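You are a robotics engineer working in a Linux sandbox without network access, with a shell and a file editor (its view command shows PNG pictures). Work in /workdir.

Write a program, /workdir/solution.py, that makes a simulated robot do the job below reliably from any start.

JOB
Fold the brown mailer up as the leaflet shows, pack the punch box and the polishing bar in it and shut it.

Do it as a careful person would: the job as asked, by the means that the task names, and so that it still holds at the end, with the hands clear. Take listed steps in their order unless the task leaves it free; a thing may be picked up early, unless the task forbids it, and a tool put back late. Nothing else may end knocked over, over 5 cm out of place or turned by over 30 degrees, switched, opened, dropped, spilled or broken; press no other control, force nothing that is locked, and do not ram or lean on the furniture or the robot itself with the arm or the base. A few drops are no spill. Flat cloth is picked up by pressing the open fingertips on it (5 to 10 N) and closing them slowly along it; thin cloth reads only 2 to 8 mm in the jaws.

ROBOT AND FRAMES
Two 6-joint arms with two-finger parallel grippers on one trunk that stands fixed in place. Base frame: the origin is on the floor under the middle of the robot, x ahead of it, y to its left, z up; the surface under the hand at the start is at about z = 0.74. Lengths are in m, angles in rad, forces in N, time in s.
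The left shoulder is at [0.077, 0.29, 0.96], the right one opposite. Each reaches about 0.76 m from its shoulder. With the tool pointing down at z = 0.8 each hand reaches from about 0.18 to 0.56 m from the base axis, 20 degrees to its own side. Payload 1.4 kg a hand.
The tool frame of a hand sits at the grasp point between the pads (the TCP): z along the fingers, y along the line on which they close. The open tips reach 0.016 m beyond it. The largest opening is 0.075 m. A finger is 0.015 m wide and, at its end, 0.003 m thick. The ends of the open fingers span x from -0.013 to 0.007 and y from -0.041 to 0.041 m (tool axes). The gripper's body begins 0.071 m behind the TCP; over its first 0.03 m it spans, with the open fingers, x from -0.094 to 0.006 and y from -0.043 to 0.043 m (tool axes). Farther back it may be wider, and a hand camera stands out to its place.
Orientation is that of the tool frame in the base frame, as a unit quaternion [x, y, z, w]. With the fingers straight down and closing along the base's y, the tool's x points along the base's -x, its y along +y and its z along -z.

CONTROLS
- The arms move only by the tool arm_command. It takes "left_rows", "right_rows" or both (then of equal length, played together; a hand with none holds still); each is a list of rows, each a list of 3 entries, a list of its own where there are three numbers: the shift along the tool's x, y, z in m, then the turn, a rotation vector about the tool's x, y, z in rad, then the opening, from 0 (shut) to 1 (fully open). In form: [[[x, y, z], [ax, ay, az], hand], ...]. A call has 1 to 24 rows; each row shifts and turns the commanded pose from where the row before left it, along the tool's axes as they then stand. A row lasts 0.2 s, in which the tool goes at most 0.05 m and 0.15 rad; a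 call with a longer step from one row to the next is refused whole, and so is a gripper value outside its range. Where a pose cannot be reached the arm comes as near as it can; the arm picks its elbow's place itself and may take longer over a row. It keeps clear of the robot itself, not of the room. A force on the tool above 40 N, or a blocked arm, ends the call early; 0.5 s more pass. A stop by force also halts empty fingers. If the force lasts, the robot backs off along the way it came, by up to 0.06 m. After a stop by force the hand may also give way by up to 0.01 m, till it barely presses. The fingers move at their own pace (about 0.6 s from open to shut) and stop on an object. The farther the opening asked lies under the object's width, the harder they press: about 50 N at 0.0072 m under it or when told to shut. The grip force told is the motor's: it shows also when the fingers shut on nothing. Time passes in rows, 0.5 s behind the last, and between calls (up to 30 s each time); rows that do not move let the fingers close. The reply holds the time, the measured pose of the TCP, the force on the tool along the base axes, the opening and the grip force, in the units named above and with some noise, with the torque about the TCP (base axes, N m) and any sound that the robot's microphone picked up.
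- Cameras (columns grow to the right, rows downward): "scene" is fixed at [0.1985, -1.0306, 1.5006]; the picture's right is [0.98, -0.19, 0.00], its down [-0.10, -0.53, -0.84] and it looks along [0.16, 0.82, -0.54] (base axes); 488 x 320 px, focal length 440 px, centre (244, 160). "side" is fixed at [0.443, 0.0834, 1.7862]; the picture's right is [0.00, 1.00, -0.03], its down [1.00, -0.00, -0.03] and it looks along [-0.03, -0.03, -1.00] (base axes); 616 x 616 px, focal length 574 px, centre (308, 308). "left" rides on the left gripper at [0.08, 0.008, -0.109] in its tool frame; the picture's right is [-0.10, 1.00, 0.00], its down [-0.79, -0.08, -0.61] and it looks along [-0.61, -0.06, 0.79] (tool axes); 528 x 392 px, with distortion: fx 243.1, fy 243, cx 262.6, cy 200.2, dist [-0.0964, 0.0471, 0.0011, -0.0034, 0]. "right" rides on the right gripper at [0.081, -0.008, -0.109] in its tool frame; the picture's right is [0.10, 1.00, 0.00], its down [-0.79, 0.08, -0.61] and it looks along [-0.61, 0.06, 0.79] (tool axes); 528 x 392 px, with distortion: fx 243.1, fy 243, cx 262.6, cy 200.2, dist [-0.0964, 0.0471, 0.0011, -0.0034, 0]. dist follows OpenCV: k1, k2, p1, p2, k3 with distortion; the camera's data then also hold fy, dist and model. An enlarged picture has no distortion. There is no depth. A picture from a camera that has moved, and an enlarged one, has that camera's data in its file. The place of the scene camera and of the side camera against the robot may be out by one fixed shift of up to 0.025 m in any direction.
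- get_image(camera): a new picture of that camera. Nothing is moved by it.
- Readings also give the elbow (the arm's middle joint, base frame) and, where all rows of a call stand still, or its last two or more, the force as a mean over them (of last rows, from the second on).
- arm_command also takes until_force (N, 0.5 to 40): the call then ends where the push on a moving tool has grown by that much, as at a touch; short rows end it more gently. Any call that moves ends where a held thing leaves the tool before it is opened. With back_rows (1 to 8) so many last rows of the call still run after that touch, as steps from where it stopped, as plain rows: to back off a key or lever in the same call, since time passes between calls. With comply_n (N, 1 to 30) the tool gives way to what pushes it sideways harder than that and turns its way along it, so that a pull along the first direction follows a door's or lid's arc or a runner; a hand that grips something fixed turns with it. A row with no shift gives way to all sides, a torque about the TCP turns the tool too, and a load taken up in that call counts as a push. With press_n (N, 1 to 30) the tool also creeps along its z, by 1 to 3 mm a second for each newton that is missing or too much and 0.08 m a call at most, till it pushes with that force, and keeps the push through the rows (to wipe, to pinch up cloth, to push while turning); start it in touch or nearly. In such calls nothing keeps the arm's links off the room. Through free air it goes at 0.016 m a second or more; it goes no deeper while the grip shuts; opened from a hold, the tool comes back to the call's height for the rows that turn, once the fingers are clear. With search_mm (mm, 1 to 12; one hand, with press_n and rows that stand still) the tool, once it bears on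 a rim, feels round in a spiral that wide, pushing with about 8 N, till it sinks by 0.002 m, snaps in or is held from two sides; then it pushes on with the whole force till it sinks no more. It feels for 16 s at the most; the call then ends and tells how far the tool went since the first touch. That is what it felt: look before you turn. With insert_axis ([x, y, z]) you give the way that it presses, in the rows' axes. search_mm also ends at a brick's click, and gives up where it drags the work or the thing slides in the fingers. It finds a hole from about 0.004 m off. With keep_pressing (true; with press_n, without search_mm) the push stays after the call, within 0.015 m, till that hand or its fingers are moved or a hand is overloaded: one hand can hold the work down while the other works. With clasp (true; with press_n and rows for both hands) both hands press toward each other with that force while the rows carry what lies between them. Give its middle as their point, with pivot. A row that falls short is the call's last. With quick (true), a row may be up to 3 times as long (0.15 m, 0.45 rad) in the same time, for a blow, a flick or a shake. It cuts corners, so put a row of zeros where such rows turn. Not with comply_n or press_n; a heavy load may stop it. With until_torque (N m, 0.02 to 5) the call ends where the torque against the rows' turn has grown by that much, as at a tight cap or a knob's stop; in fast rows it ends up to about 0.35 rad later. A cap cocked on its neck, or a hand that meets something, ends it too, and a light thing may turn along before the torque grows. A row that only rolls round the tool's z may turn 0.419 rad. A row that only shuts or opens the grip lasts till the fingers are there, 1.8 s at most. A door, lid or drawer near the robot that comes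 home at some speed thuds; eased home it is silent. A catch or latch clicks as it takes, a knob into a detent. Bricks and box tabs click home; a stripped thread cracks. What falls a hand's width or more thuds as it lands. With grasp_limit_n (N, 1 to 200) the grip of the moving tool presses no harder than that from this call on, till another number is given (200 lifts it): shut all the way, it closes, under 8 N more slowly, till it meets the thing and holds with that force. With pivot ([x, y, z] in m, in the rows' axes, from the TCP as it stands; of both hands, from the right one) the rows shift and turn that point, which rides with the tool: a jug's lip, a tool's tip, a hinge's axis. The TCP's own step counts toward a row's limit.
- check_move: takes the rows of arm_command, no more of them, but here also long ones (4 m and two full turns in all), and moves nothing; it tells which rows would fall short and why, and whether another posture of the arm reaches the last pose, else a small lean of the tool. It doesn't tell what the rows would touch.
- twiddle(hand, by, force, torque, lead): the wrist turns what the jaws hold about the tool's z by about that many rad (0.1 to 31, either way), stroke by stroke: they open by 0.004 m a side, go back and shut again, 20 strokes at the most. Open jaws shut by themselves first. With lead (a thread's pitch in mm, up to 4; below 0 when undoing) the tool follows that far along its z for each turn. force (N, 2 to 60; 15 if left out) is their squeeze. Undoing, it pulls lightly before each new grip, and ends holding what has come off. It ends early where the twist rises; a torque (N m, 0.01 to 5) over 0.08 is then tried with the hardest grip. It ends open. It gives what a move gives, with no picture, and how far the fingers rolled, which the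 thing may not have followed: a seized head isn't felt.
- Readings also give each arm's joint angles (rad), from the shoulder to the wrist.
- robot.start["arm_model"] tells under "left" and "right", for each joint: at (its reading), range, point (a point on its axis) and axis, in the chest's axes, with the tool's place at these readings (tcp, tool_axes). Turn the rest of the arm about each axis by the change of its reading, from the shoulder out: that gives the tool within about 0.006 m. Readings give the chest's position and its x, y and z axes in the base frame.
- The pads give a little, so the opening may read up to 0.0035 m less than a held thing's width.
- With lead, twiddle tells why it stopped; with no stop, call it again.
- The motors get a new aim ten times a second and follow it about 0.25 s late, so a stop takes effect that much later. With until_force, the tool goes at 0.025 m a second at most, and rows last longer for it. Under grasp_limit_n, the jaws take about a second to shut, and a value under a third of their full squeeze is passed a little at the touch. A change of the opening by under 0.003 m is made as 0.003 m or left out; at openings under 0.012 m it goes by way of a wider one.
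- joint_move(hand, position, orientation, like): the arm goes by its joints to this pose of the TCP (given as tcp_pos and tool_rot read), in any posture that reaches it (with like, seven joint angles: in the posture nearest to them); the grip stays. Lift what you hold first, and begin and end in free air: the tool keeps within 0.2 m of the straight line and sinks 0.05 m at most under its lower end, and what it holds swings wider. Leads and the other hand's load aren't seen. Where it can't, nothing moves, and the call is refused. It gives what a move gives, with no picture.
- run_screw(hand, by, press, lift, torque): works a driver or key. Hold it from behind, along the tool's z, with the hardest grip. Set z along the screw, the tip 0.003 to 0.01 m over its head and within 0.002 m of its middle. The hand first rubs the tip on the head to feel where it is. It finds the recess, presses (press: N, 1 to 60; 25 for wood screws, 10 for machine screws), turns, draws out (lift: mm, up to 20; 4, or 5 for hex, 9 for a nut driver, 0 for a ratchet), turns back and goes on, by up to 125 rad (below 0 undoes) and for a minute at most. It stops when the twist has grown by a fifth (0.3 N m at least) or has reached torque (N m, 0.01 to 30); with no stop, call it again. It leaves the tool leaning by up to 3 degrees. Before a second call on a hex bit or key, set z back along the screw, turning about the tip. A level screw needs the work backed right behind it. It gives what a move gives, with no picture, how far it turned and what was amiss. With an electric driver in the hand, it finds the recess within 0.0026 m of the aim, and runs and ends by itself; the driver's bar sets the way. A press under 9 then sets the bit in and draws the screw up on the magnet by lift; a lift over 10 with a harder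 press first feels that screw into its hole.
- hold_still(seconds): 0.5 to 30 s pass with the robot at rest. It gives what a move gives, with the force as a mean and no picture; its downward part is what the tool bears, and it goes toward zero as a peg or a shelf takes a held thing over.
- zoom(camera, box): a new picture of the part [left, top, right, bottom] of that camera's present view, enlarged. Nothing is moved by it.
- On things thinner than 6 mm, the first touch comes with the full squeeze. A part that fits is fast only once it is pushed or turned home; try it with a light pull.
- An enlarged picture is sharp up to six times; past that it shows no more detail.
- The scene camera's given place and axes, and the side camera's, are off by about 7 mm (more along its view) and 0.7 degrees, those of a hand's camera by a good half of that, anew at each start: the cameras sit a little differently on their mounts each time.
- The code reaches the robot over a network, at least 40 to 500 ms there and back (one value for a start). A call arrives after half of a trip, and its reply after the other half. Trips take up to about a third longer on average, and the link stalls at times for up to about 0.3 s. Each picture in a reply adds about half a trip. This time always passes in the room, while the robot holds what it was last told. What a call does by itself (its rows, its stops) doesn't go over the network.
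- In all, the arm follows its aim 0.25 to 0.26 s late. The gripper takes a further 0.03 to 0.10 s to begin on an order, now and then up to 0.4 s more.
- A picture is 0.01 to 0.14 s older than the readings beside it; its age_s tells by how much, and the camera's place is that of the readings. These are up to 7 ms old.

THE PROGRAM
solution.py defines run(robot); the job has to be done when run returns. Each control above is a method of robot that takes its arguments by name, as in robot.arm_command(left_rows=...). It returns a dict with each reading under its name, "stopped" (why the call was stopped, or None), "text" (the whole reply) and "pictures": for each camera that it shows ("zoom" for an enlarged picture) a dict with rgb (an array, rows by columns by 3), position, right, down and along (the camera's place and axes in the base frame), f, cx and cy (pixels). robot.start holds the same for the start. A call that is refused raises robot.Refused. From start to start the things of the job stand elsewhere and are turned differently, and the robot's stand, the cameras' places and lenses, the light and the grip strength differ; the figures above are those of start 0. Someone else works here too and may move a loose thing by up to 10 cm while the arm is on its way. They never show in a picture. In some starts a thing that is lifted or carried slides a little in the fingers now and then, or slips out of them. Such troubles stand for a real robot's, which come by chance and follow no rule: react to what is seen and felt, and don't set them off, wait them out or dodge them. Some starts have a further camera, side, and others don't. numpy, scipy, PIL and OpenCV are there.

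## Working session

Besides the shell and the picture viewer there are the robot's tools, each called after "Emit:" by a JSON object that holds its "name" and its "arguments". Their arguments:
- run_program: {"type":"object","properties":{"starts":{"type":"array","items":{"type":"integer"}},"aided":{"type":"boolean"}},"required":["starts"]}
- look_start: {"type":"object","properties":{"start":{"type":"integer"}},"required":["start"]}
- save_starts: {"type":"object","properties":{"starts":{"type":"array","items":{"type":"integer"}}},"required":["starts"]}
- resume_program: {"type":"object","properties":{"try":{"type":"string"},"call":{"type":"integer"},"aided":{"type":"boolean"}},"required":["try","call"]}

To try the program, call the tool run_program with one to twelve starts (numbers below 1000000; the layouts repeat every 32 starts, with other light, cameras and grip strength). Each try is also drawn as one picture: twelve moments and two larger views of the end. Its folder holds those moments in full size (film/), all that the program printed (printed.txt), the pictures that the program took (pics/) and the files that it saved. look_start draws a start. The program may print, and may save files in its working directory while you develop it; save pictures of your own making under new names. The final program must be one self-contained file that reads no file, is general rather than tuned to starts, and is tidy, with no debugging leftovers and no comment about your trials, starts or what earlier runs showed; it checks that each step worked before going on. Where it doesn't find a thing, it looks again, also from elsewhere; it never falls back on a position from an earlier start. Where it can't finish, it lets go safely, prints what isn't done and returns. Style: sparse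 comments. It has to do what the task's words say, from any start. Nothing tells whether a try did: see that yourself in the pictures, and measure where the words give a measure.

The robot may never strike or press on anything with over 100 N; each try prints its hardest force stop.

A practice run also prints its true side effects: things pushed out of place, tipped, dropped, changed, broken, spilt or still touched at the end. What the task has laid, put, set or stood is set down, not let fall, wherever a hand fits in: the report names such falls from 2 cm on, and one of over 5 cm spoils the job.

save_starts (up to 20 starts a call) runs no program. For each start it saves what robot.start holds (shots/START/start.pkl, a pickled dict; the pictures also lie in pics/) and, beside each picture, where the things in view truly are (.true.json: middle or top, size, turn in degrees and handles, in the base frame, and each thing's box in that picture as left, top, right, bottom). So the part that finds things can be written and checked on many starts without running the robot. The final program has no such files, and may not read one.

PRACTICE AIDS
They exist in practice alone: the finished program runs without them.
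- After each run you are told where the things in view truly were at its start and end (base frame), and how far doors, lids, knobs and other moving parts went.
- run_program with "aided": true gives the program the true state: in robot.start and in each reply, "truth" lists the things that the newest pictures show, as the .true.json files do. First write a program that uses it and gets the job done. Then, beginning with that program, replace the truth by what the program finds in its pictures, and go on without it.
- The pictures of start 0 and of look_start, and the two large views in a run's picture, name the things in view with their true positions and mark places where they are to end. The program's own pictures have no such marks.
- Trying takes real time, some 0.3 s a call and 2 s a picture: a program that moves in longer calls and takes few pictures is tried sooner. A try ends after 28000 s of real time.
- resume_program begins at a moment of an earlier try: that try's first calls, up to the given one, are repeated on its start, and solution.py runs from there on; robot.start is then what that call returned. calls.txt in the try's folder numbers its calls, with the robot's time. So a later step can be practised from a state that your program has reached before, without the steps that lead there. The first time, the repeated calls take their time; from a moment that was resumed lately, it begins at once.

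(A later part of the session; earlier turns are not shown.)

```bash
cd /workdir && sed -n 420,860p src/g_*.py
```

```text
        self.holder.line(*[lid_grip(self.held.to(rock=rock)) for rock in (0, 8, 16)])
        self.go()
        self.mailer = m.to(rock=14)
        self.enter(hand, Way(m.at(190, 24, 6), across_wall(m, 55, 0)), 0, m.dir(.035, 0, 0))
        self.go()
        hand.line(contact((12, 1, 1), 22, 55, 0, 0, 1, 44), step=.008)
        self.holder.line(*[lid_grip(self.held.to(rock=rock)) for rock in (8, 0)])
        self.go()
        self.mailer, self.held = (each.to(each.pose - m.dir(0, .004, 0)) for each in (m, self.held))
        self.upright()
        self.mailer = self.mailer.to(outer=10, top=5, inner=4)
        self.square_back()
        m = self.mailer
        hand.line(*[contact((outer, 5, 4), v, lean, tilt, 0, 1.7) for outer, v, lean, tilt in (
            (25, 18, 55, 4), (40, 13, 55, 10), (55, 9, 52, 16), (70, 4, 48, 21), (88, 0, 45, 25))], step=.015)
        self.go()
        hand.line(*[contact((90, 8, 6), 0, lean, 27, gap, 2, reach)
                    for lean, gap, reach in zip((44, 43, 42, 41, 40, 40), range(10, 70, 10), range(36, 18, -3))])
        self.go()
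        for top, lean, tilt in (25, 40, 29), (45, 38, 32), (65, 35, 35), (80, 33, 38), (88, 32, 38):
            way = contact((92, top, 10), 0, lean, tilt, 64, 3.5, 21)
            hand.line(replace(way, force=way.force if top < 70 else -3.5 * UP), step=.012)
        self.go()
        hand.line(*[contact((91, 90, inner), 0, lean, 39, gap, 3.5, reach)
                    for inner, lean, gap, reach in ((16, 30, 62, 29), (24, 24, 56, 35), (35, 16, 47, 36), (48, 10, 38, 36))], step=.012)
        self.go()

    def roll_again(self, hand, m):
        """Takes a side that has sprung back between the open jaws; the outer finger raises it."""
        def contact(outer, lean, tilt, gap, push, reach):
            bent = m.to(outer=outer)
            return jaw_on(bent.at(78 + reach, 0, -1.5, 'outer'), bent.dir(0, 0, -1, 'outer'), across_wall(m, lean, tilt),
                          m.dir(cos(lean), 0, -sin(lean)), gap, push)

        outer = m['outer']
        if outer < 35:
            self.enter(hand, contact(max(3, outer - 12), 55, 10, 0, 0, 52), 0, m.dir(.04, 0, .005))
            hand.line(*[contact(angle, 55, 20, 0, push, 50) for angle, push in ((30, 1.5), (50, 2), (70, 2), (92, 2), (70, 1), (30, 0))],
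                      step=.01)
            hand.shift(m.dir(.04, 0, .01))
            self.go()
            outer = 48
            self.mailer = m.to(outer=outer)
        way = contact(outer - 12, 52, 25, OPEN - 1, 0, 36)
        self.enter(hand, way, way.gap, -.07 * way.axes[:, 2])
        hand.line(*[contact(outer + (91 - outer) * k, 52 - 10 * k, 25 + 9 * k, OPEN - 1, 1.5, 36 - 8 * k) for k in (0, .35, .7, 1)], step=.008)
        self.go()
        hand.line(*[contact(91, lean, 38, gap, 1, reach) for lean, gap, reach in ((33, 64, 25), (22, 52, 25), (10, 40, 27))], step=.008)
        hand.line(Way(force=-2.5 * UP))
        self.go()

    def seat(self, hand, m):
        """Squeezes inner and outer wall together, then strokes lightly down them to draw the tab into its slot."""
        def astride(width, height, push=0, gap=None):
            return Way(m.at(79.5 - width / 2, 0, height), across_wall(m, 0, 36), gap, push * m.dir(0, .28, -1))

        hand.line(astride(33, 29, 2, 33), astride(25, 25, 1, 25), Way())
        self.go()
        for height in (22, 15, 14, 13):
            hand.line(astride(20, height + 1, gap=0), astride(12, height))
            hand.pause(6)
            self.go(grasp_limit_n=40)
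            if hand.opening < 11:
                break
            hand.line(astride(24, 22, gap=27), Way(), Way(), astride(24, 15, 2), Way())
            self.go()
        for gap in (9.2, 9.6, 9.3):
            hand.line(astride(10, 22, gap=20), Way(), Way(), astride(10, 20), Way())
            self.go(grasp_limit_n=200)
            hand.pause(5, gap=gap)
            self.go()
            hand.line(astride(10, 14, 20), Way(), Way(), astride(10, 14))
            self.go()
            if self.clicked:
                break
        hand.line(astride(20, 16, gap=30), astride(50, 30, gap=70), Way(), step=.01)
        hand.withdraw(.07)
        self.go()

    def lock(self, hand, m):
        axes = across_wall(m, 0, 34)
        tip = m.at(72, -6, 61) - tip_corner(axes, UP)
        self.travel(hand, Way(tip + UP * .03, axes, 0))
        hand.line(Way(tip + UP * .012))
        hand.line(Way(tip), Way(force=m.dir(0, 6, -25)), Way(), step=.006)
        hand.shift(UP * .04)
        self.go()

    # The items

    def grips(self, hand, pose, leans, tilts):
        """The ways (flip, lean, tilt) to take an item at this pose, the best first."""
        def worth(option):
            way = item_grip(pose, *option)
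            ease = self.ease(hand, way, way.shifted(UP * .07), *[way.shifted(-back * way.axes[:, 2]) for back in (.03, .07)])
            return ease if ease < .02 else min(ease, .2) + 1 - .008 * abs(option[2] - tilts[0]) - .002 * abs(option[1] - leans[0])

        rated = [(worth(option), option) for option in itertools.product((0, 180), leans, tilts)]
        return [option for value, option in sorted(rated, reverse=True) if value > .02]

    def packing_grips(self, hand, pose):
        return self.grips(hand, pose, (35, 31), np.array([-6, 0, -11]) * hand.side)

    def pick(self, hand, name, option):
        """Looks at an item from just over it, takes it and lifts it. Tells whether it was there."""
        pose = self.items[name]
        way = item_grip(pose, *option)
        over = Way(way.tip - .07 * way.axes[:, 2], way.axes, OPEN)
        self.travel(hand, over)
        hand.pause(2)
        self.go()
        seen, score = find_item(self.picture(hand.name), name, pose[:2], (.04, .04))
        if score < .3:
            seen = self.locate(name)
            self.travel(hand, over)
        seen[2] = pose[2] + wrap(seen[2] - pose[2], 180)
        self.items[name], way = seen, item_grip(seen, *option)
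        if (norm(seen[:2] - pose[:2]) > .03 or abs(seen[2] - pose[2]) > 20
                or self.ease(hand, way, way.shifted(-.03 * way.axes[:, 2])) < -.01):
            return False
        hand.line(Way(way.tip - .03 * way.axes[:, 2], way.axes, 56), way, step=.012)
        hand.pause(5, gap=0)
        self.go(grasp_limit_n=30)
        if not 30 < hand.opening < 43:
            hand.withdraw(.06, 60)
            self.go(grasp_limit_n=200)
            return False
        axes, middle, half = item_box(name, self.items.pop(name))
        places = middle + np.linspace(-1, 1, 5)[:, None] * axes[:, 0] * (half[0] - .012)
        hand.load = np.c_[(places - way.tip) @ way.axes + TCP_TO_TIP, np.full(5, .02)]
        hand.shift(UP * .03, step=.015)
        self.go()
        return True

    def set_down(self, hand, way):
        hand.line(way, Way(force=-3 * UP), Way(), step=.005)
        self.go()
        if hand.opening < 12:
            raise Trouble('an item slipped out of the fingers')
        hand.pause(3, gap=44, force=ZERO)
        hand.load = hand.load[:0]
        self.go(grasp_limit_n=200)

    def needed(self):
        """Boxes round the table space that the mailer and the hands will sweep."""
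        start, bend, leave = self.stations()
        boxes, last = [], self.mailer.to(front=self.mailer['front'])
        for goal, creases in (start, {}), (bend, {'front': 90}), (leave, {}), (self.home(), {'back': 90}):
            moved = [last.to(last.toward(goal, part), **creases) for part in np.linspace(0, 1, 7)]
            boxes += [box for mailer in moved for box in mailer.boxes()]
            last = moved[-1]
        zones = [(self.lid_hand, start, (35, -170), (40, 75)), (self.lid_hand, start, (-10, 255), (40, 30)),
                 (self.lid_hand, leave, (85, 255), (105, 50))] + [(hand, self.home(), (245, 88), (67, 62)) for hand in self.hands]
        for hand, pose, middle, half in zones:
            m = flat_blank(pose).of(hand)
            boxes.append((m.axes[0], m.at(*middle, 0), vec(*half, 20) / 1e3))
        return boxes

    def spare(self, name, poses, boxes):
        """How far an item at each of the poses is from the boxes."""
        rim = vec(*[(x, y, -.8) for x in np.linspace(-1, 1, 5) for y in (-1, 1)]) * ITEM_HALF[name]
        rims = np.array([middle + rim @ axes.T for axes, middle, _ in (item_box(name, pose) for pose in poses)])
        return np.min([box_distance(rims, boxes[k:k + 40]).min(1) for k in range(0, len(boxes), 40)], 0)

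    def parking(self, hand, name, boxes, least):
        """A grip, a pose clear of the boxes from which the item can be packed, and the waypoint that lays it there."""
        low, high = (self.edge, .15), (self.leaflet(), self.widths[hand] - .003)
        poses = vec(*itertools.product(np.arange(self.edge + .02, .7, .015), np.arange(.2, .48, .01), range(-90, 90, 30)))
        extent = np.abs(np.stack([cos(poses[:, 2]), sin(poses[:, 2])], 1))
        extent = extent * ITEM_HALF[name][0] + extent[:, ::-1] * ITEM_HALF[name][1]
        inset = np.minimum(poses[:, :2] - extent - low, high - poses[:, :2] - extent).min(1)
        poses, inset = poses[inset > 0] * (1, hand.side, 1), inset[inset > 0]
        spare = self.spare(name, poses, boxes)
        order = np.argsort(.04 * norm(poses[:, :2] - self.items[name][:2]) - np.minimum(spare, .035) - np.minimum(inset, .03) / 3)
        options = self.grips(hand, self.items[name], (20, 5, 32, 42, -8, -20), (0, -7, 7, -14, 14))
        for goal in poses[order[spare[order] > least][:200]]:
            if len(self.packing_grips(hand, goal)) > 2:
                for (flip, lean, tilt), turn in itertools.product(options[:12], (0, 180)):
                    way = item_grip(goal, turn, lean, tilt / 2)
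                    if self.ease(hand, way, way.shifted(UP * .05)) > .03:
                        return (flip, lean, tilt), goal, way

    def park(self, hand, name, boxes):
        """Moves an item that is too near the boxes, or that cannot be packed from where it lies."""
        if name not in self.items:
            self.locate(name)
        for _ in range(4):
            pose = self.items[name]
            spare = self.spare(name, [pose], boxes)[0] if self.packing_grips(hand, pose) else -1
            if spare > .016 or not (plan := self.parking(hand, name, boxes, spare + .01 if spare > 0 else 0)):
                return
            option, goal, way = plan
            if self.pick(hand, name, option):
                self.travel(hand, replace(way, gap=0).shifted(UP * .03))
                hand.line(way.shifted(UP * .01))
                self.set_down(hand, way)
                self.items[name] = goal
                hand.shift(UP * .05)
                self.go()

    def clear_table(self):
        for hand, name in zip(self.hands, ITEM_HALF):
            self.park(hand, name, self.needed())

    def pack(self, hand, name, level):
        other = self.other(hand)
        self.hold_lid(other, self.home(.42, .04 * other.side, -19 * other.side))
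        self.upright()
        self.look()
        for _ in range(4):
            self.park(hand, name, self.mailer.boxes())
            options = self.packing_grips(hand, self.items[name])
            if options and self.pick(hand, name, options[0]):
                break
        else:
            raise Trouble(f'the {name} cannot be taken')
        m = self.mailer.of(hand)

        def over(v, height, tilt):
            axes = about(UP, m.pose[2] + 90 + 3 * hand.side) @ about(LEFT, -tilt) @ hand.aim(90, 35)
            return Way(m.at(-3.5, v, height + 8.5), axes)

        way_in = [over(-60, 110, 14), over(-10, 85, 14), over(3, 55, 12), over(5, level + 14, 8)]
        self.travel(hand, replace(way_in[0], gap=0).shifted(m.dir(.13, -.02, .02)))
        hand.line(way_in[0])
        hand.line(*way_in[1:], step=.013)
        self.set_down(hand, over(5, level, 6.5))
        hand.line(*way_in[::-1], step=.015)
        self.go()

    def packed(self, name):
        return name not in self.items and any(tinted_area(view, name, self.mailer) > 2e-4 for view in self.views)

    # Wings, tuck flap and lid

    def fold_wing(self, hand):
        """Pushes the wing on the hand's side round, then squeezes it against the lid."""
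        m = self.mailer.of(hand)
        axes = axes_of(m.dir(cos(72), -sin(72), 0, 'lid'), m.dir(-sin(72), -cos(72), 0, 'lid'))

        def contact(angle, gap=None, push=0):
            bent = m.to(wing=angle)
            return jaw_on(bent.at(98, np.interp(angle, (100, 150), (158, 150)), -1.5, 'wing'), bent.dir(0, 0, -1, 'wing'), axes,
                          m.dir(0, 0, 1, 'lid'), np.interp(angle, (30, 90), (0, 44)) if gap is None else gap, push)

        start = m['wing'] - 22
        self.enter(hand, contact(start), contact(start).gap, m.dir(.04, 0, -.012))
        push = self.sweep(hand, m, 'wing', contact, start, 105, .031, 3.3, 6)
        hand.line(contact(118, 39, push * .7), contact(130, 33, push * .3), contact(142, 26), contact(152, 20), contact(163, 14), step=.01)
        self.braced(hand)
        self.wait(3)
        hand.line(contact(140, 30), contact(120, 40), contact(100, 46), contact(75, 46), step=.015)
        hand.shift(m.dir(.06, 0, .01))
        self.go()
        self.mailer = m.to(wing=91)

    def offer_lid(self):
        if self.holder is not self.left or not self.mailer.near(self.home(.43, 0, 7), .015, 4):
            self.hold_lid(self.left, self.home(.43, 0, 7))
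            self.upright()
            self.look()

    def fold_first_wing(self):
        self.offer_lid()
        self.fold_wing(self.right)

    def pinch_tuck(self, hand, v):
        way = self.mailer.of(hand).grip('tuck', 18, v, -135, -1)
        self.pinch(hand, way, 30, -.06 * way.axes[:, 2])

    def fold_tuck(self):
        """Bends the tuck flap in a pinch, then pushes it farther with the upper finger."""
        self.offer_lid()
        hand, m = self.right, self.mailer.of(self.right)
        self.pinch_tuck(hand, 230)
        hand.line(*[m.to(tuck=tuck).grip('tuck', 18, 230, -135, -1) for tuck in np.linspace(m['tuck'], 72, 6)], step=.012)
        self.go()
        axes, normal = hand.way.axes, m.to(tuck=72).dir(0, 0, 1, 'tuck')

        def contact(angle, gap=32, push=0):
            bent = m.to(tuck=angle)
            return Way(bent.at(20, 236, -1.5, 'tuck') + normal * gap / 2e3, axes, gap, bent.dir(0, 0, push, 'tuck'))

        hand.line(contact(72, 16, 1.5), contact(70, 32, 2), Way(), step=.006)
        self.braced(hand)
        self.sweep(hand, m, 'tuck', contact, 70, 124, .036, 6.2, 9)
        self.wait(2)
        hand.line(contact(105, 32, 2), contact(85, 32, 1), contact(60, 32), step=.012)
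        self.braced(hand)
        hand.withdraw(.05)
        self.go()
        self.mailer = m.to(tuck=73)

    def fold_last_wing(self, hand):
        """With a bent wing the lid offers no hold, so the other hand holds the tuck flap."""
        other = self.other(hand)
        self.fetch(self.home(.43, 0, 4))
        self.pinch_tuck(other, 220)
        other.line(Way(force=-7 * UP))
        self.go()
        mailer = self.mailer
        self.let_go()
        self.mailer = mailer
        self.fold_wing(hand)
        other.withdraw(.05, 34)
        self.go()
        self.mailer = self.mailer.to(lid=8)

    def lower_lid(self, hand, m):
        """Squeezes the tuck flap in and carries the lid down, while the other hand keeps the box from sliding."""
        other, lid, tuck = self.other(hand), m['lid'], m['tuck']
        self.retire(hand)
        self.press(other, m.of(other).at(76, -15, 59.5), other.aim(85, 50, 80), -10 * UP)

        def corner(more, tuck, tilt, *contact):
            return vee(m, lid + more, tuck, min(lid + more + tilt, 28), *contact)

        above = corner(0, tuck, -22, (0, 0), 39, 13).shifted(UP * .012)
        self.enter(hand, above, above.gap, UP * .03)
        self.go()
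        steps = (1, tuck, (0, 0), 39, 12), (4, 86, (1, 0), 39, 10), (7, 97, (1.8, -.4), 39, 9), (10, 107, (2.5, -.9), 38, 8)
        hand.line(*[corner(more, angle, -24, *contact) for more, angle, *contact in steps if angle >= tuck], Way(), step=.004)
        hand.line(corner(13, 114, -27, (2.7, -.4), 36, 4), corner(17, 119, -30, (2.3, .8), 34), Way(), Way(), step=.004)
        self.go()
        if hand.opening < hand.way.gap + 5:
            steps = (40, 12, (2.8, 1)), (48, 20, (2.8, .8)), (56, 26, (2.8, .6)), (62, 28, (3, .4)), (68, 28, (3.5, .2))
            hand.line(*[vee(m, angle, 119, tilt, force) for angle, tilt, force in steps if angle > min(lid + 17, 65)], step=.006)
            self.go()
        if hand.opening > hand.way.gap + 5 or norm(hand.lag()) > .014:
            hand.line(corner(17, 100, -24, (0, 0), 39, 15), corner(5, 70, -22, (0, 0), 39, 15), step=.008)
            hand.shift(UP * .03)
            self.go()
            raise Trouble('the lid does not come down')
        self.mailer = m.to(lid=68, tuck=115)
        other.shift(m.dir(-.015, 0, .03))
        self.go()

    def shut(self):
        """One hand brings the lid down till the tuck flap is in; the other presses it home."""
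        hand, other = self.hands
        self.fetch(self.home(.43, 0, 4))
        for each in self.hands:
            if self.angle(each, 'wing') < 82 and self.mailer['lid'] < 25:
                self.fold_last_wing(each)
                self.look(['wingL', 'wingR', 'lid', 'tuck'])
        if lowered := self.mailer['lid'] < 62:
            self.lower_lid(hand, self.mailer.of(hand))
        m, axes = self.mailer.of(other), other.aim(80, 42)

        def on_lid(more, push=0):
            return Way(m.to(lid=min(m['lid'] + more, 91)).at(42, 178, -1.5, 'lid') - tip_corner(axes, UP), axes, 0, -push * UP)

        self.travel(other, on_lid(-8).shifted(m.dir(.05, 0, .05)))
        other.line(on_lid(-6).shifted(UP * .01))
        other.line(on_lid(2), on_lid(4, 3), step=.006)
        self.go()
        if lowered:
            hand.withdraw(.08, 46)
            self.go()
        other.line(on_lid(14, 4), on_lid(30, 5), on_lid(30, 9), step=.006)
        self.wait(20)
        other.shift(UP * .06)
        self.go()
        self.mailer = m.to(lid=91, tuck=90)

    # The whole

    def recover(self):
        """Takes both hands off whatever they touch."""
        self.holder = None
        for hand in self.hands:
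            hand.cancel()
            hand.line(Way(gap=min(OPEN, hand.opening + 25) if hand.opening > 1 else None, force=ZERO))
            hand.pause(2)
            for way in (-.05 * hand.way.axes[:, 2], UP * .04):
                if self.ease(hand, hand.way.shifted(way)) > 0:
                    hand.shift(way)
            hand.load = hand.load[:0]
        self.go(grasp_limit_n=200)

    def angle(self, hand, panel):
        return self.mailer.of(hand)[panel]

    def stages(self):
        """The job in the leaflet's order: (goal, action, the panels that it moves, the test that it is done)."""
        yield 'raise the lid', self.crease_lid, ['lid'], lambda: self.mailer['lid'] > 10
        yield 'fold the front wall', self.fold_front, ['front', 'lid'], lambda: self.mailer['front'] > 72
        yield 'fold the back wall', self.fold_back, ['back', 'lid'], lambda: self.mailer['back'] > 68
        for hand in self.hands:
            yield (f'fold the {hand.name} ears', partial(self.fold_ears, hand), ends(hand, 'front_ear', 'back_ear') + ['back'],
                   lambda hand=hand: not self.open_ears(hand))
        for hand in self.right, self.left:
            yield (f'lock the {hand.name} side wall', partial(self.fold_side, hand), ends(hand, 'outer', 'top', 'inner'),
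                   partial(self.locked, hand))
        for hand, name, level in (self.left, 'punch box', 0), (self.right, 'polishing bar', 17):
            yield f'pack the {name}', partial(self.pack, hand, name, level), ['floor'], partial(self.packed, name)
        yield 'fold the right wing', self.fold_first_wing, ['wingR'], lambda: self.mailer['wingR'] > 81
        yield 'fold the tuck flap', self.fold_tuck, ['tuck'], lambda: self.mailer['tuck'] > 61
        yield 'fold the left wing', partial(self.fold_last_wing, self.left), ['wingL', 'lid'], lambda: self.mailer['wingL'] > 81
        yield 'shut the lid', self.shut, ['lid', 'tuck', 'wingL', 'wingR'], lambda: self.mailer['lid'] > 87

    def achieve(self, goal, act, worked=None, done=None):
        """Repeats an action till it has run through and, where there is a test, a look shows that it has worked."""
        for _ in range(4):
            try:
                act()
                if not done:
                    return True
            except Trouble as trouble:
                print(f'{goal}: {trouble}')
                self.recover()
            if done:
                self.look(worked)
                if done():
                    return True
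        return False

    def work(self):
        stages = [('find the blank and the items', self.survey), *self.stages()]
        try:
            while stages and self.achieve(*stages[0]):
                del stages[0]
        except Trouble as trouble:
            print(trouble)
        if stages:
            print('not done:', ', '.join(stage[0] for stage in stages))
            self.recover()
        self.retire(*self.hands)


def run(robot):
    Job(robot).work()
```

```bash
cd /workdir && cat src/e_*.py src/f_*.py
```

```text
# ---------------------------------------------------------------- the robot

FIXTURES = [upright_box((-1, -2, 0), (2, 2, TABLE)),
            upright_box((-.2, -.34, .8), (.185, .34, .875)),
            upright_box((-.2, -.06, .8), (.06, .06, 2))]
JOINT_LEVER = vec(.45, .45, .3, .25, .22, .15)
MARGIN = .016


class Rig:
    """Moves the two arms round what is known to be in the way."""

    def __init__(self, robot):
        self.robot = robot
        self.hands = self.left, self.right = Hand('left', 1, robot.start), Hand('right', -1, robot.start)
        self.mailer = self.edge = self.holder = None
        self.items, self.widths = {}, {hand: .31 for hand in self.hands}
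        self.random, self.clicked = np.random.default_rng(0), False

    def other(self, hand):
        return self.right if hand is self.left else self.left

    def go(self, **options):
        """Plays the queued rows of both hands together."""
        moving, count = [hand for hand in self.hands if hand.rows], max(len(hand.rows) for hand in self.hands)
        goals = {hand: hand.rows or [(*hand.command, hand.way)] for hand in self.hands}
        goals = {hand: rows + rows[-1:] * (count - len(rows)) for hand, rows in goals.items()}
        rows, steps = {hand.name + '_rows': [] for hand in moving}, []
        for step in range(count):
            aims = [goals[hand][step] for hand in moving]
            moves = [(tcp - hand.command[0], rotvec(hand.command[1].T @ axes)) for hand, (tcp, axes, _) in zip(moving, aims)]
            parts = int(max(max(norm(shift) / .049, norm(turn) / .148) for shift, turn in moves)) + 1
            steps += [step] * parts
            for hand, (shift, turn), (tcp, axes, way) in zip(moving, moves, aims):
                for k in range(parts):
                    local = shift @ hand.command[1] @ rot(turn * k / parts) / parts
                    rows[hand.name + '_rows'].append([local.tolist(), (turn / parts).tolist(), min(1., way.gap / OPEN)])
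                hand.command = tcp, axes
        for hand in moving:
            hand.sent, hand.rows = (hand.way, hand.q, hand.slack), []
        for start in range(0, len(steps), 24):
            reply = self.robot.arm_command(**{key: part[start:start + 24] for key, part in rows.items()}, **options)
            # A flap that folds away between the jaws reads as a lost hold; the move is then taken up again.
            lost = re.search(r'row (\d+).*left the tool', reply['stopped'] or '')
            if lost and not any(len(hand.load) for hand in self.hands):
                before = {hand: hand.tcp for hand in self.hands}
                self.take(dict(reply, stopped=None))
                for hand in self.hands:
                    hand.command, hand.adrift = hand.tcp if hand in moving else before[hand], True
                    hand.rows = goals[hand][steps[start:][:int(lost[1])][-1]:]
                return self.go(**options)
            self.take(reply)

    def take(self, reply):
        for hand in self.hands:
            hand.read(reply)
        self.clicked |= 'click' in str(reply.get('heard'))
        reason = reply['stopped'] or next((str(text) for key, text in reply.items() if 'out of reach' in key), None)
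        if reason:
            for hand in self.hands:
                hand.restart(hand.way.gap)
            raise Trouble(reason)

    def braced(self, hand):
        """Plays the hand's rows while the other hand leans against their push."""
        other, share = self.other(hand), vec(.8, .8, 0)
        force = other.way.force + hand.sent[0].force * share
        for _, _, way in hand.rows:
            other.add(replace(other.way, force=force - way.force * share))
        self.go()

    def settle(self, hand):
        """Plays the queued rows, then makes up for what a dragged load has held the hand back."""
        self.go()
        goal = hand.way.tip
        for _ in range(2):
            short = (goal - hand.way.tip - hand.lag()) * (1, 1, 0)
            if norm(short) > .005 and self.ease(hand, hand.way.shifted(short)) > 0:
                hand.line(hand.way.shifted(short), Way(), step=.008)
                self.go()
        hand.line(Way(goal), step=.012)

    def wait(self, seconds):
        self.go()
        self.take(self.robot.hold_still(seconds=seconds))

    def leaflet(self):
        """x beyond which the leaflet may stand."""
        return max(.625, (self.edge or 0) + .39)

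    def room(self):
        slant = about(LEFT, 25)
        return FIXTURES + [upright_box((.3, self.widths[self.left] + .09, 0), (2, 2, .82)),
                           upright_box((.2, -2, 0), (2, -self.widths[self.right] - .08, .79)),
                           (slant, vec(self.leaflet(), 0, TABLE) + slant[:, 0] * .5, vec(.5, 2, 2))]

    def obstacles(self):
        items = [item_box(name, pose) for name, pose in self.items.items()]
        return self.room() + items + (self.mailer.boxes() if self.mailer else [])

    def ease(self, hand, *ways):
        """How much room the joints have at the worst of these waypoints; below 0 if one cannot be taken."""
        postures = [hand.posture(way.tip, way.axes) for way in ways]
        least = min(map(joint_room, postures))
        if least < 0:
            return -1
        balls = hand.balls(np.array(postures), 0)[:, 2 * len(FINGER_BALLS) + len(hand.load):]
        return least - .03 if (box_distance(balls[..., :3], self.room()) > balls[..., 3]).all() else -1

    def clearance(self, hand, balls):
        """How far each ball of this arm is from the room's things and from the other arm."""
        other = self.other(hand)
        return np.minimum(box_distance(balls[..., :3], self.obstacles()) - balls[..., 3], apart(balls, other.balls(other.q)))

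    def route(self, hand, goal, gap):
        """Postures that lead to the goal: the shortest free way through a map that is checked only where needed."""
        ends = hand.balls(np.array([hand.q, goal]), gap)
        given = self.clearance(hand, ends) - .003

        def free(a, b, margin):
            balls = hand.balls(np.linspace(a, b, int(np.abs(b - a) @ JOINT_LEVER / .025) + 3), gap)
            eased = given[:, None] + .25 * norm(balls[..., :3] - ends[:, None, :, :3])
            return (self.clearance(hand, balls) >= np.minimum(margin, eased.min(0))).all()

        if free(hand.q, goal, MARGIN):
            return [goal]
        nodes = [hand.q, goal, hand.posture(vec(.33, .3 * hand.side, .97), hand.aim(50, 15))]
        for tip, axes in zip(*hand.tool(np.array(nodes[:2]))):
            for way in (UP, -axes[:, 2], LEFT * hand.side, unit(UP + LEFT * hand.side)):
                nodes += [hand.posture(tip + way * length, axes) for length in (.04, .1)]
        for margin, more in ((MARGIN, 30), (MARGIN * .7, 50), (MARGIN * .4, 80)):
            for blend in self.random.dirichlet((1, 1, .5), more):
                nodes.append(blend @ np.array(nodes[:3]) + self.random.normal(0, .07, 6) / JOINT_LEVER * .7)
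            nodes = nodes[:2] + [q for q in nodes[2:] if joint_room(q) > .03 and free(q, q, margin)]
            cost = cdist(*[np.array(nodes) * JOINT_LEVER] * 2) + .02
            checked = set()
            for _ in range(400):
                before = dijkstra(cost, indices=1, return_predecessors=True)[1]
                if before[0] < 0:
                    break
                path = [0]
                while path[-1] != 1:
                    path.append(before[path[-1]])
                for a, b in zip(path, path[1:]):
                    if (a, b) not in checked and not free(nodes[a], nodes[b], margin):
                        cost[a, b] = cost[b, a] = np.inf
                        break
                    checked.add((a, b))
                else:
                    return [nodes[k] for k in path[1:]]
        raise Trouble(f'the {hand.name} arm finds no free way')

    def travel(self, hand, way, room=.06):
        """Queues a free way to a waypoint; an idle other hand makes room. The fingers close early and open late."""
        goal, other = hand.reach(way), self.other(hand)
        if other.way.gap == OPEN and apart(hand.balls(goal, way.gap), other.balls(other.q)).min() < room:
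            self.go()
            self.retire(other)
        start = len(hand.rows)
        for q in self.route(hand, goal, way.gap):
            hand.swing(q, min(way.gap, hand.way.gap))
        for _, _, passed in hand.rows[start:][-4:]:
            passed.gap = way.gap

    def visit(self, hand, q):
        self.travel(hand, Way(*hand.tool(q), OPEN), 0)
        hand.pause(1)
        self.anchor(hand)

    def retire(self, *hands):
        for hand in hands:
            self.travel(hand, Way(vec(.31, .3 * hand.side, .98), hand.aim(55, 32), OPEN), -1)
            self.anchor(hand)

    def anchor(self, hand):
        """Plays the queued rows. After a stop the commanded pose is known only roughly; a joint move sets it anew."""
        self.go()
        if hand.adrift:
            with suppress(self.robot.Refused):
                self.take(self.robot.joint_move(hand=hand.name, position=hand.command[0].tolist(), like=hand.angles,
                                                orientation=Rotation.from_matrix(hand.command[1]).as_quat().tolist()))
            hand.adrift = False


# ---------------------------------------------------------------- looking

SEEN = .5
BENCH = PLAN[::3, ::3].reshape(-1, 3)
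BENCH = BENCH[(np.abs(BENCH[:, 1]) < .33) & (BENCH[:, 0] < .63)]


class Scout(Rig):
    """Takes pictures and keeps up with where the mailer and the items are."""

    def __init__(self, robot):
        super().__init__(robot)
        self.lenses = {name: View(picture) for name, picture in robot.start['pictures'].items()}
        self.fixed = [name for name in self.lenses if name not in ('left', 'right')]
        self.greys, self.views, self.firm = {}, [], []

    def lens(self, camera, postures):
        """A camera as it stands with the arms in these postures."""
        lens = self.lenses[camera]
        for hand, q in zip(self.hands, postures):
            if hand.name == camera:
                lens.eye, lens.axes = hand.camera(q)
        lens.blind(np.vstack([hand.balls(q, hand.opening if q is hand.measured else OPEN) for hand, q in zip(self.hands, postures)]))
        return lens

    def picture(self, camera, points=None):
        """A view from a camera, enlarged round the given points."""
        lens = self.lens(camera, [hand.measured for hand in self.hands])
        pixels = vec(ZERO[:2], lens.size) if points is None else lens.project(points).clip(0, lens.size)
        part = max(((np.ptp(pixels, axis=0) + lens.size * .08) / lens.size).max(), 1 / 6)
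        if part > .84:
            view = View(self.robot.get_image(camera=camera)['pictures'][camera])
        else:
            corner = ((pixels.min(0) + pixels.max(0) - lens.size * part) / 2).clip(0, lens.size * (1 - part))
            box = np.r_[corner, corner + lens.size * part].astype(int).tolist()
            view = View(self.robot.zoom(camera=camera, box=box)['pictures']['zoom'])
        view.camera, view.eye, view.axes, view.balls = camera, lens.eye, lens.axes, lens.balls
        view.doubt = (.001, .001) if camera in self.fixed else (.0015, .005)
        bare = BENCH[BENCH[:, 0] > (self.edge or .4) + .02]
        if self.mailer:
            bare = bare[(box_distance(bare, self.mailer.boxes()) > .025) & ~self.mailer.hides(view.eye, bare)]
        if (grey := view.table_colour(bare)) is not None:
            self.greys[camera] = grey
        view.balance(self.greys.get(camera, np.full(3, 128, 'f4')))
        return view

    def viewpoints(self, hand, target, count, distances):
        """Random free postures from which the hand's camera looks down at the target, past its fingers."""
        place, found = CAMERA_MOUNT[hand.side][0], []
        for _ in range(count * 60):
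            axes = hand.aim(*self.random.uniform((-10, 0, -60), (115, 55, 110)))
            sight = axes @ vec(-sin(20), 0, cos(20))
            q = hand.posture(target - sight * self.random.uniform(*distances) - axes @ (place - TCP_TO_TIP), axes)
            if sight[2] < -sin(33) and joint_room(q) > .1 and self.clearance(hand, hand.balls(q, OPEN)).min() > .025:
                found.append(q)
                if len(found) == count:
                    break
        return found

    def lens_with(self, camera, hand, q):
        return self.lens(camera, [q if each is hand else each.measured for each in self.hands])

    def scan(self, hand, points, wanted):
        """A view of as many of the wanted points of the table as may be; those shown are then wanted less."""
        targets = self.random.choice(points, 8, p=wanted / wanted.sum())
        options = [q for target in targets for q in self.viewpoints(hand, target, 3, (.3, .42))]
        self.visit(hand, max(options, key=lambda q: self.lens_with(hand.name, hand, q).shows(points) @ wanted, default=hand.q))
        view = self.picture(hand.name)
        wanted[view.shows(points)] *= .2
        return view

    def survey(self):
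        """Finds the flat blank, calibrates arms and cameras on it, then finds the table's edge and the items."""
        self.mailer = None
        self.retire(*self.hands)
        wide = [self.picture(camera) for camera in self.lenses]
        wanted = np.ones(len(BENCH))
        for hand in self.hands * 3:
            pose, score = find_blank(wide)
            if score > .6:
                break
            wide.append(self.scan(hand, BENCH, wanted))
            self.retire(hand)
        self.mailer = flat_blank(pose)
        shots, stills = self.tour()
        good = [shot for shot in shots if register(shot[2], pose)]
        for _ in range(2):
            if min(sum(owner is hand for owner, _, _ in good) for hand in self.hands) < 4:
                raise Trouble('the blank is not where it seemed to be')
            errors, found, misfits = solve_errors(self.hands, good, pose)
            for hand, q, view in shots:
                view.eye, view.axes = hand.camera(q, errors[self.hands.index(hand)])
            pose, good = found, [shot for shot in shots if register(shot[2], found)]
        if np.percentile(misfits, 80) > 3:
            raise Trouble('the views of the blank disagree')
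        for hand, each in zip(self.hands, errors):
            hand.calibrate(each)
        self.mailer = flat_blank(pose)
        self.fixed = [view.camera for view in stills if register(view, pose)]
        for view in stills + wide:
            source = next((still for still in stills if still.camera == view.camera), None)
            if source:
                self.lenses[view.camera].eye, self.lenses[view.camera].axes = view.eye, view.axes = source.eye, source.axes
        views = [view for view in wide if view.camera in self.fixed] + [view for _, _, view in good]
        self.edge = -find_table_edge(views, self.mailer, -AHEAD, (-.46, -.15), (-.3, .3))
        self.widths = {hand: find_table_edge(views, self.mailer, LEFT * hand.side, (.26, .58), (self.edge + .02, .7))
                       for hand in self.hands}
        for name in ITEM_HALF:
            self.locate(name, views)

    def tour(self):
        """Views of the blank by each hand from varied postures, and the least hidden one by each fixed camera."""
        stops, shots, stills = {}, [], {}
        for hand in self.hands:
            postures, chosen = self.viewpoints(hand, self.mailer.at(0, 50, 0), 60, (.2, .33)), []
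            while postures and len(chosen) < 9:
                chosen.append(max(postures, key=lambda q: norm(np.array(chosen + [hand.q]) - q).min()))
            stops[hand] = chosen
        for hand, count in ((self.left, 5), (self.right, 9), (self.left, 4)):
            for _ in range(min(count, len(stops[hand])) + 1):
                for camera in self.fixed:
                    shown = len(shown_edges(self.lens(camera, [each.measured for each in self.hands]), self.mailer)[0])
                    if shown > stills.get(camera, (0,))[0] * 1.2:
                        stills[camera] = shown, self.picture(camera, self.mailer.corners())
                if count and stops[hand]:
                    self.visit(hand, stops[hand].pop(np.argmin(np.abs(np.array(stops[hand]) - hand.q).max(1))))
                    view = self.picture(hand.name)
                    view.tips = find_fingertips(hand, view)
                    shots.append((hand, hand.measured, view))
                    count -= 1
            self.retire(hand)
        return shots, [view for _, view in stills.values()]

    def locate(self, name, views=()):
        """Finds an item on the table: in the given views, else in new ones, first where it was last."""
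        low, high = vec(self.edge, -self.widths[self.right]), vec(self.leaflet(), self.widths[self.left])
        last = self.items.get(name, (.4, .3 if name == 'punch box' else -.3))[:2]
        points = PLAN[::4, ::4].reshape(-1, 3)
        points = points[((points[:, :2] > low) & (points[:, :2] < high)).all(1)]
        wanted = 1 / (norm(points[:, :2] - last) + .06) ** 3
        for attempt in range(8):
            finds = [find_item(view, name, (low + high) / 2, (high - low) / 2) for view in views]
            pose, score = max(finds, key=lambda find: find[1], default=(None, 0))
            if score > .5 - .03 * attempt:
                self.items[name] = pose
                return pose
            idle = [hand for hand in self.hands if hand is not self.holder]
            hand = max(idle, key=lambda hand: wanted @ (points[:, 1] * hand.side > 0))
            views = [self.scan(hand, points, wanted)] + [self.picture(camera) for camera in self.fixed[:attempt]]
        raise Trouble(f'the {name} is nowhere to be seen')

    def vantage(self, hand, worked):
        """A posture from which the hand sees much of the mailer, the worked panels most, and hides little."""
        weights = np.array([1 if name in worked else .2 for name in NAMES])

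        def worth(q):
            lenses = [self.lens_with(camera, hand, q) for camera in [hand.name] + self.fixed]
            seen = [np.bincount(shown_edges(lens, self.mailer)[0], minlength=len(NAMES)) for lens in lenses]
            if 'floor' in worked:
                seen[0][0] = len(shown_inside(lenses[0], self.mailer))
            return (np.sqrt(seen[0]) + np.sqrt(sum(seen))) @ weights - np.abs(q - hand.q) @ JOINT_LEVER * 5

        target = self.mailer.corners().mean(0)
        return max(self.viewpoints(hand, target, 24, (.27, .4)), key=worth, default=hand.q)

    def glance(self, worked=(), wide=False):
        """Updates the mailer from where the cameras are; worked panels may stand anywhere. Tells how well it fits."""
        cameras = [hand.name for hand in self.hands if hand is not self.holder] + self.fixed
        self.views = [self.picture(camera, None if wide else self.mailer.corners()) for camera in cameras]
        found, share = track(self.views, self.mailer, [name for name in worked if name not in self.firm], self.firm)
        if share > SEEN:
            self.mailer = found
        return share

    def look(self, worked=(), moving=True):
        """Glances from good places till the mailer fits well and holds no surprise."""
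        lost = False
        for attempt in range(6):
            for hand in [hand for hand in self.hands if hand is not self.holder]:
                if lost and attempt % 2:
                    self.retire(hand)
                elif moving or attempt:
                    self.visit(hand, self.vantage(hand, worked))
            before = self.mailer.corners()
            share = self.glance(['back', 'lid', 'front', 'tuck', *worked] if lost and attempt > 1 else worked, lost)
            lost = share <= SEEN
            if share > max(SEEN, .65 - .04 * attempt) and norm(self.mailer.corners() - before).max() < .06:
                return
        raise Trouble('the mailer cannot be made out')
```

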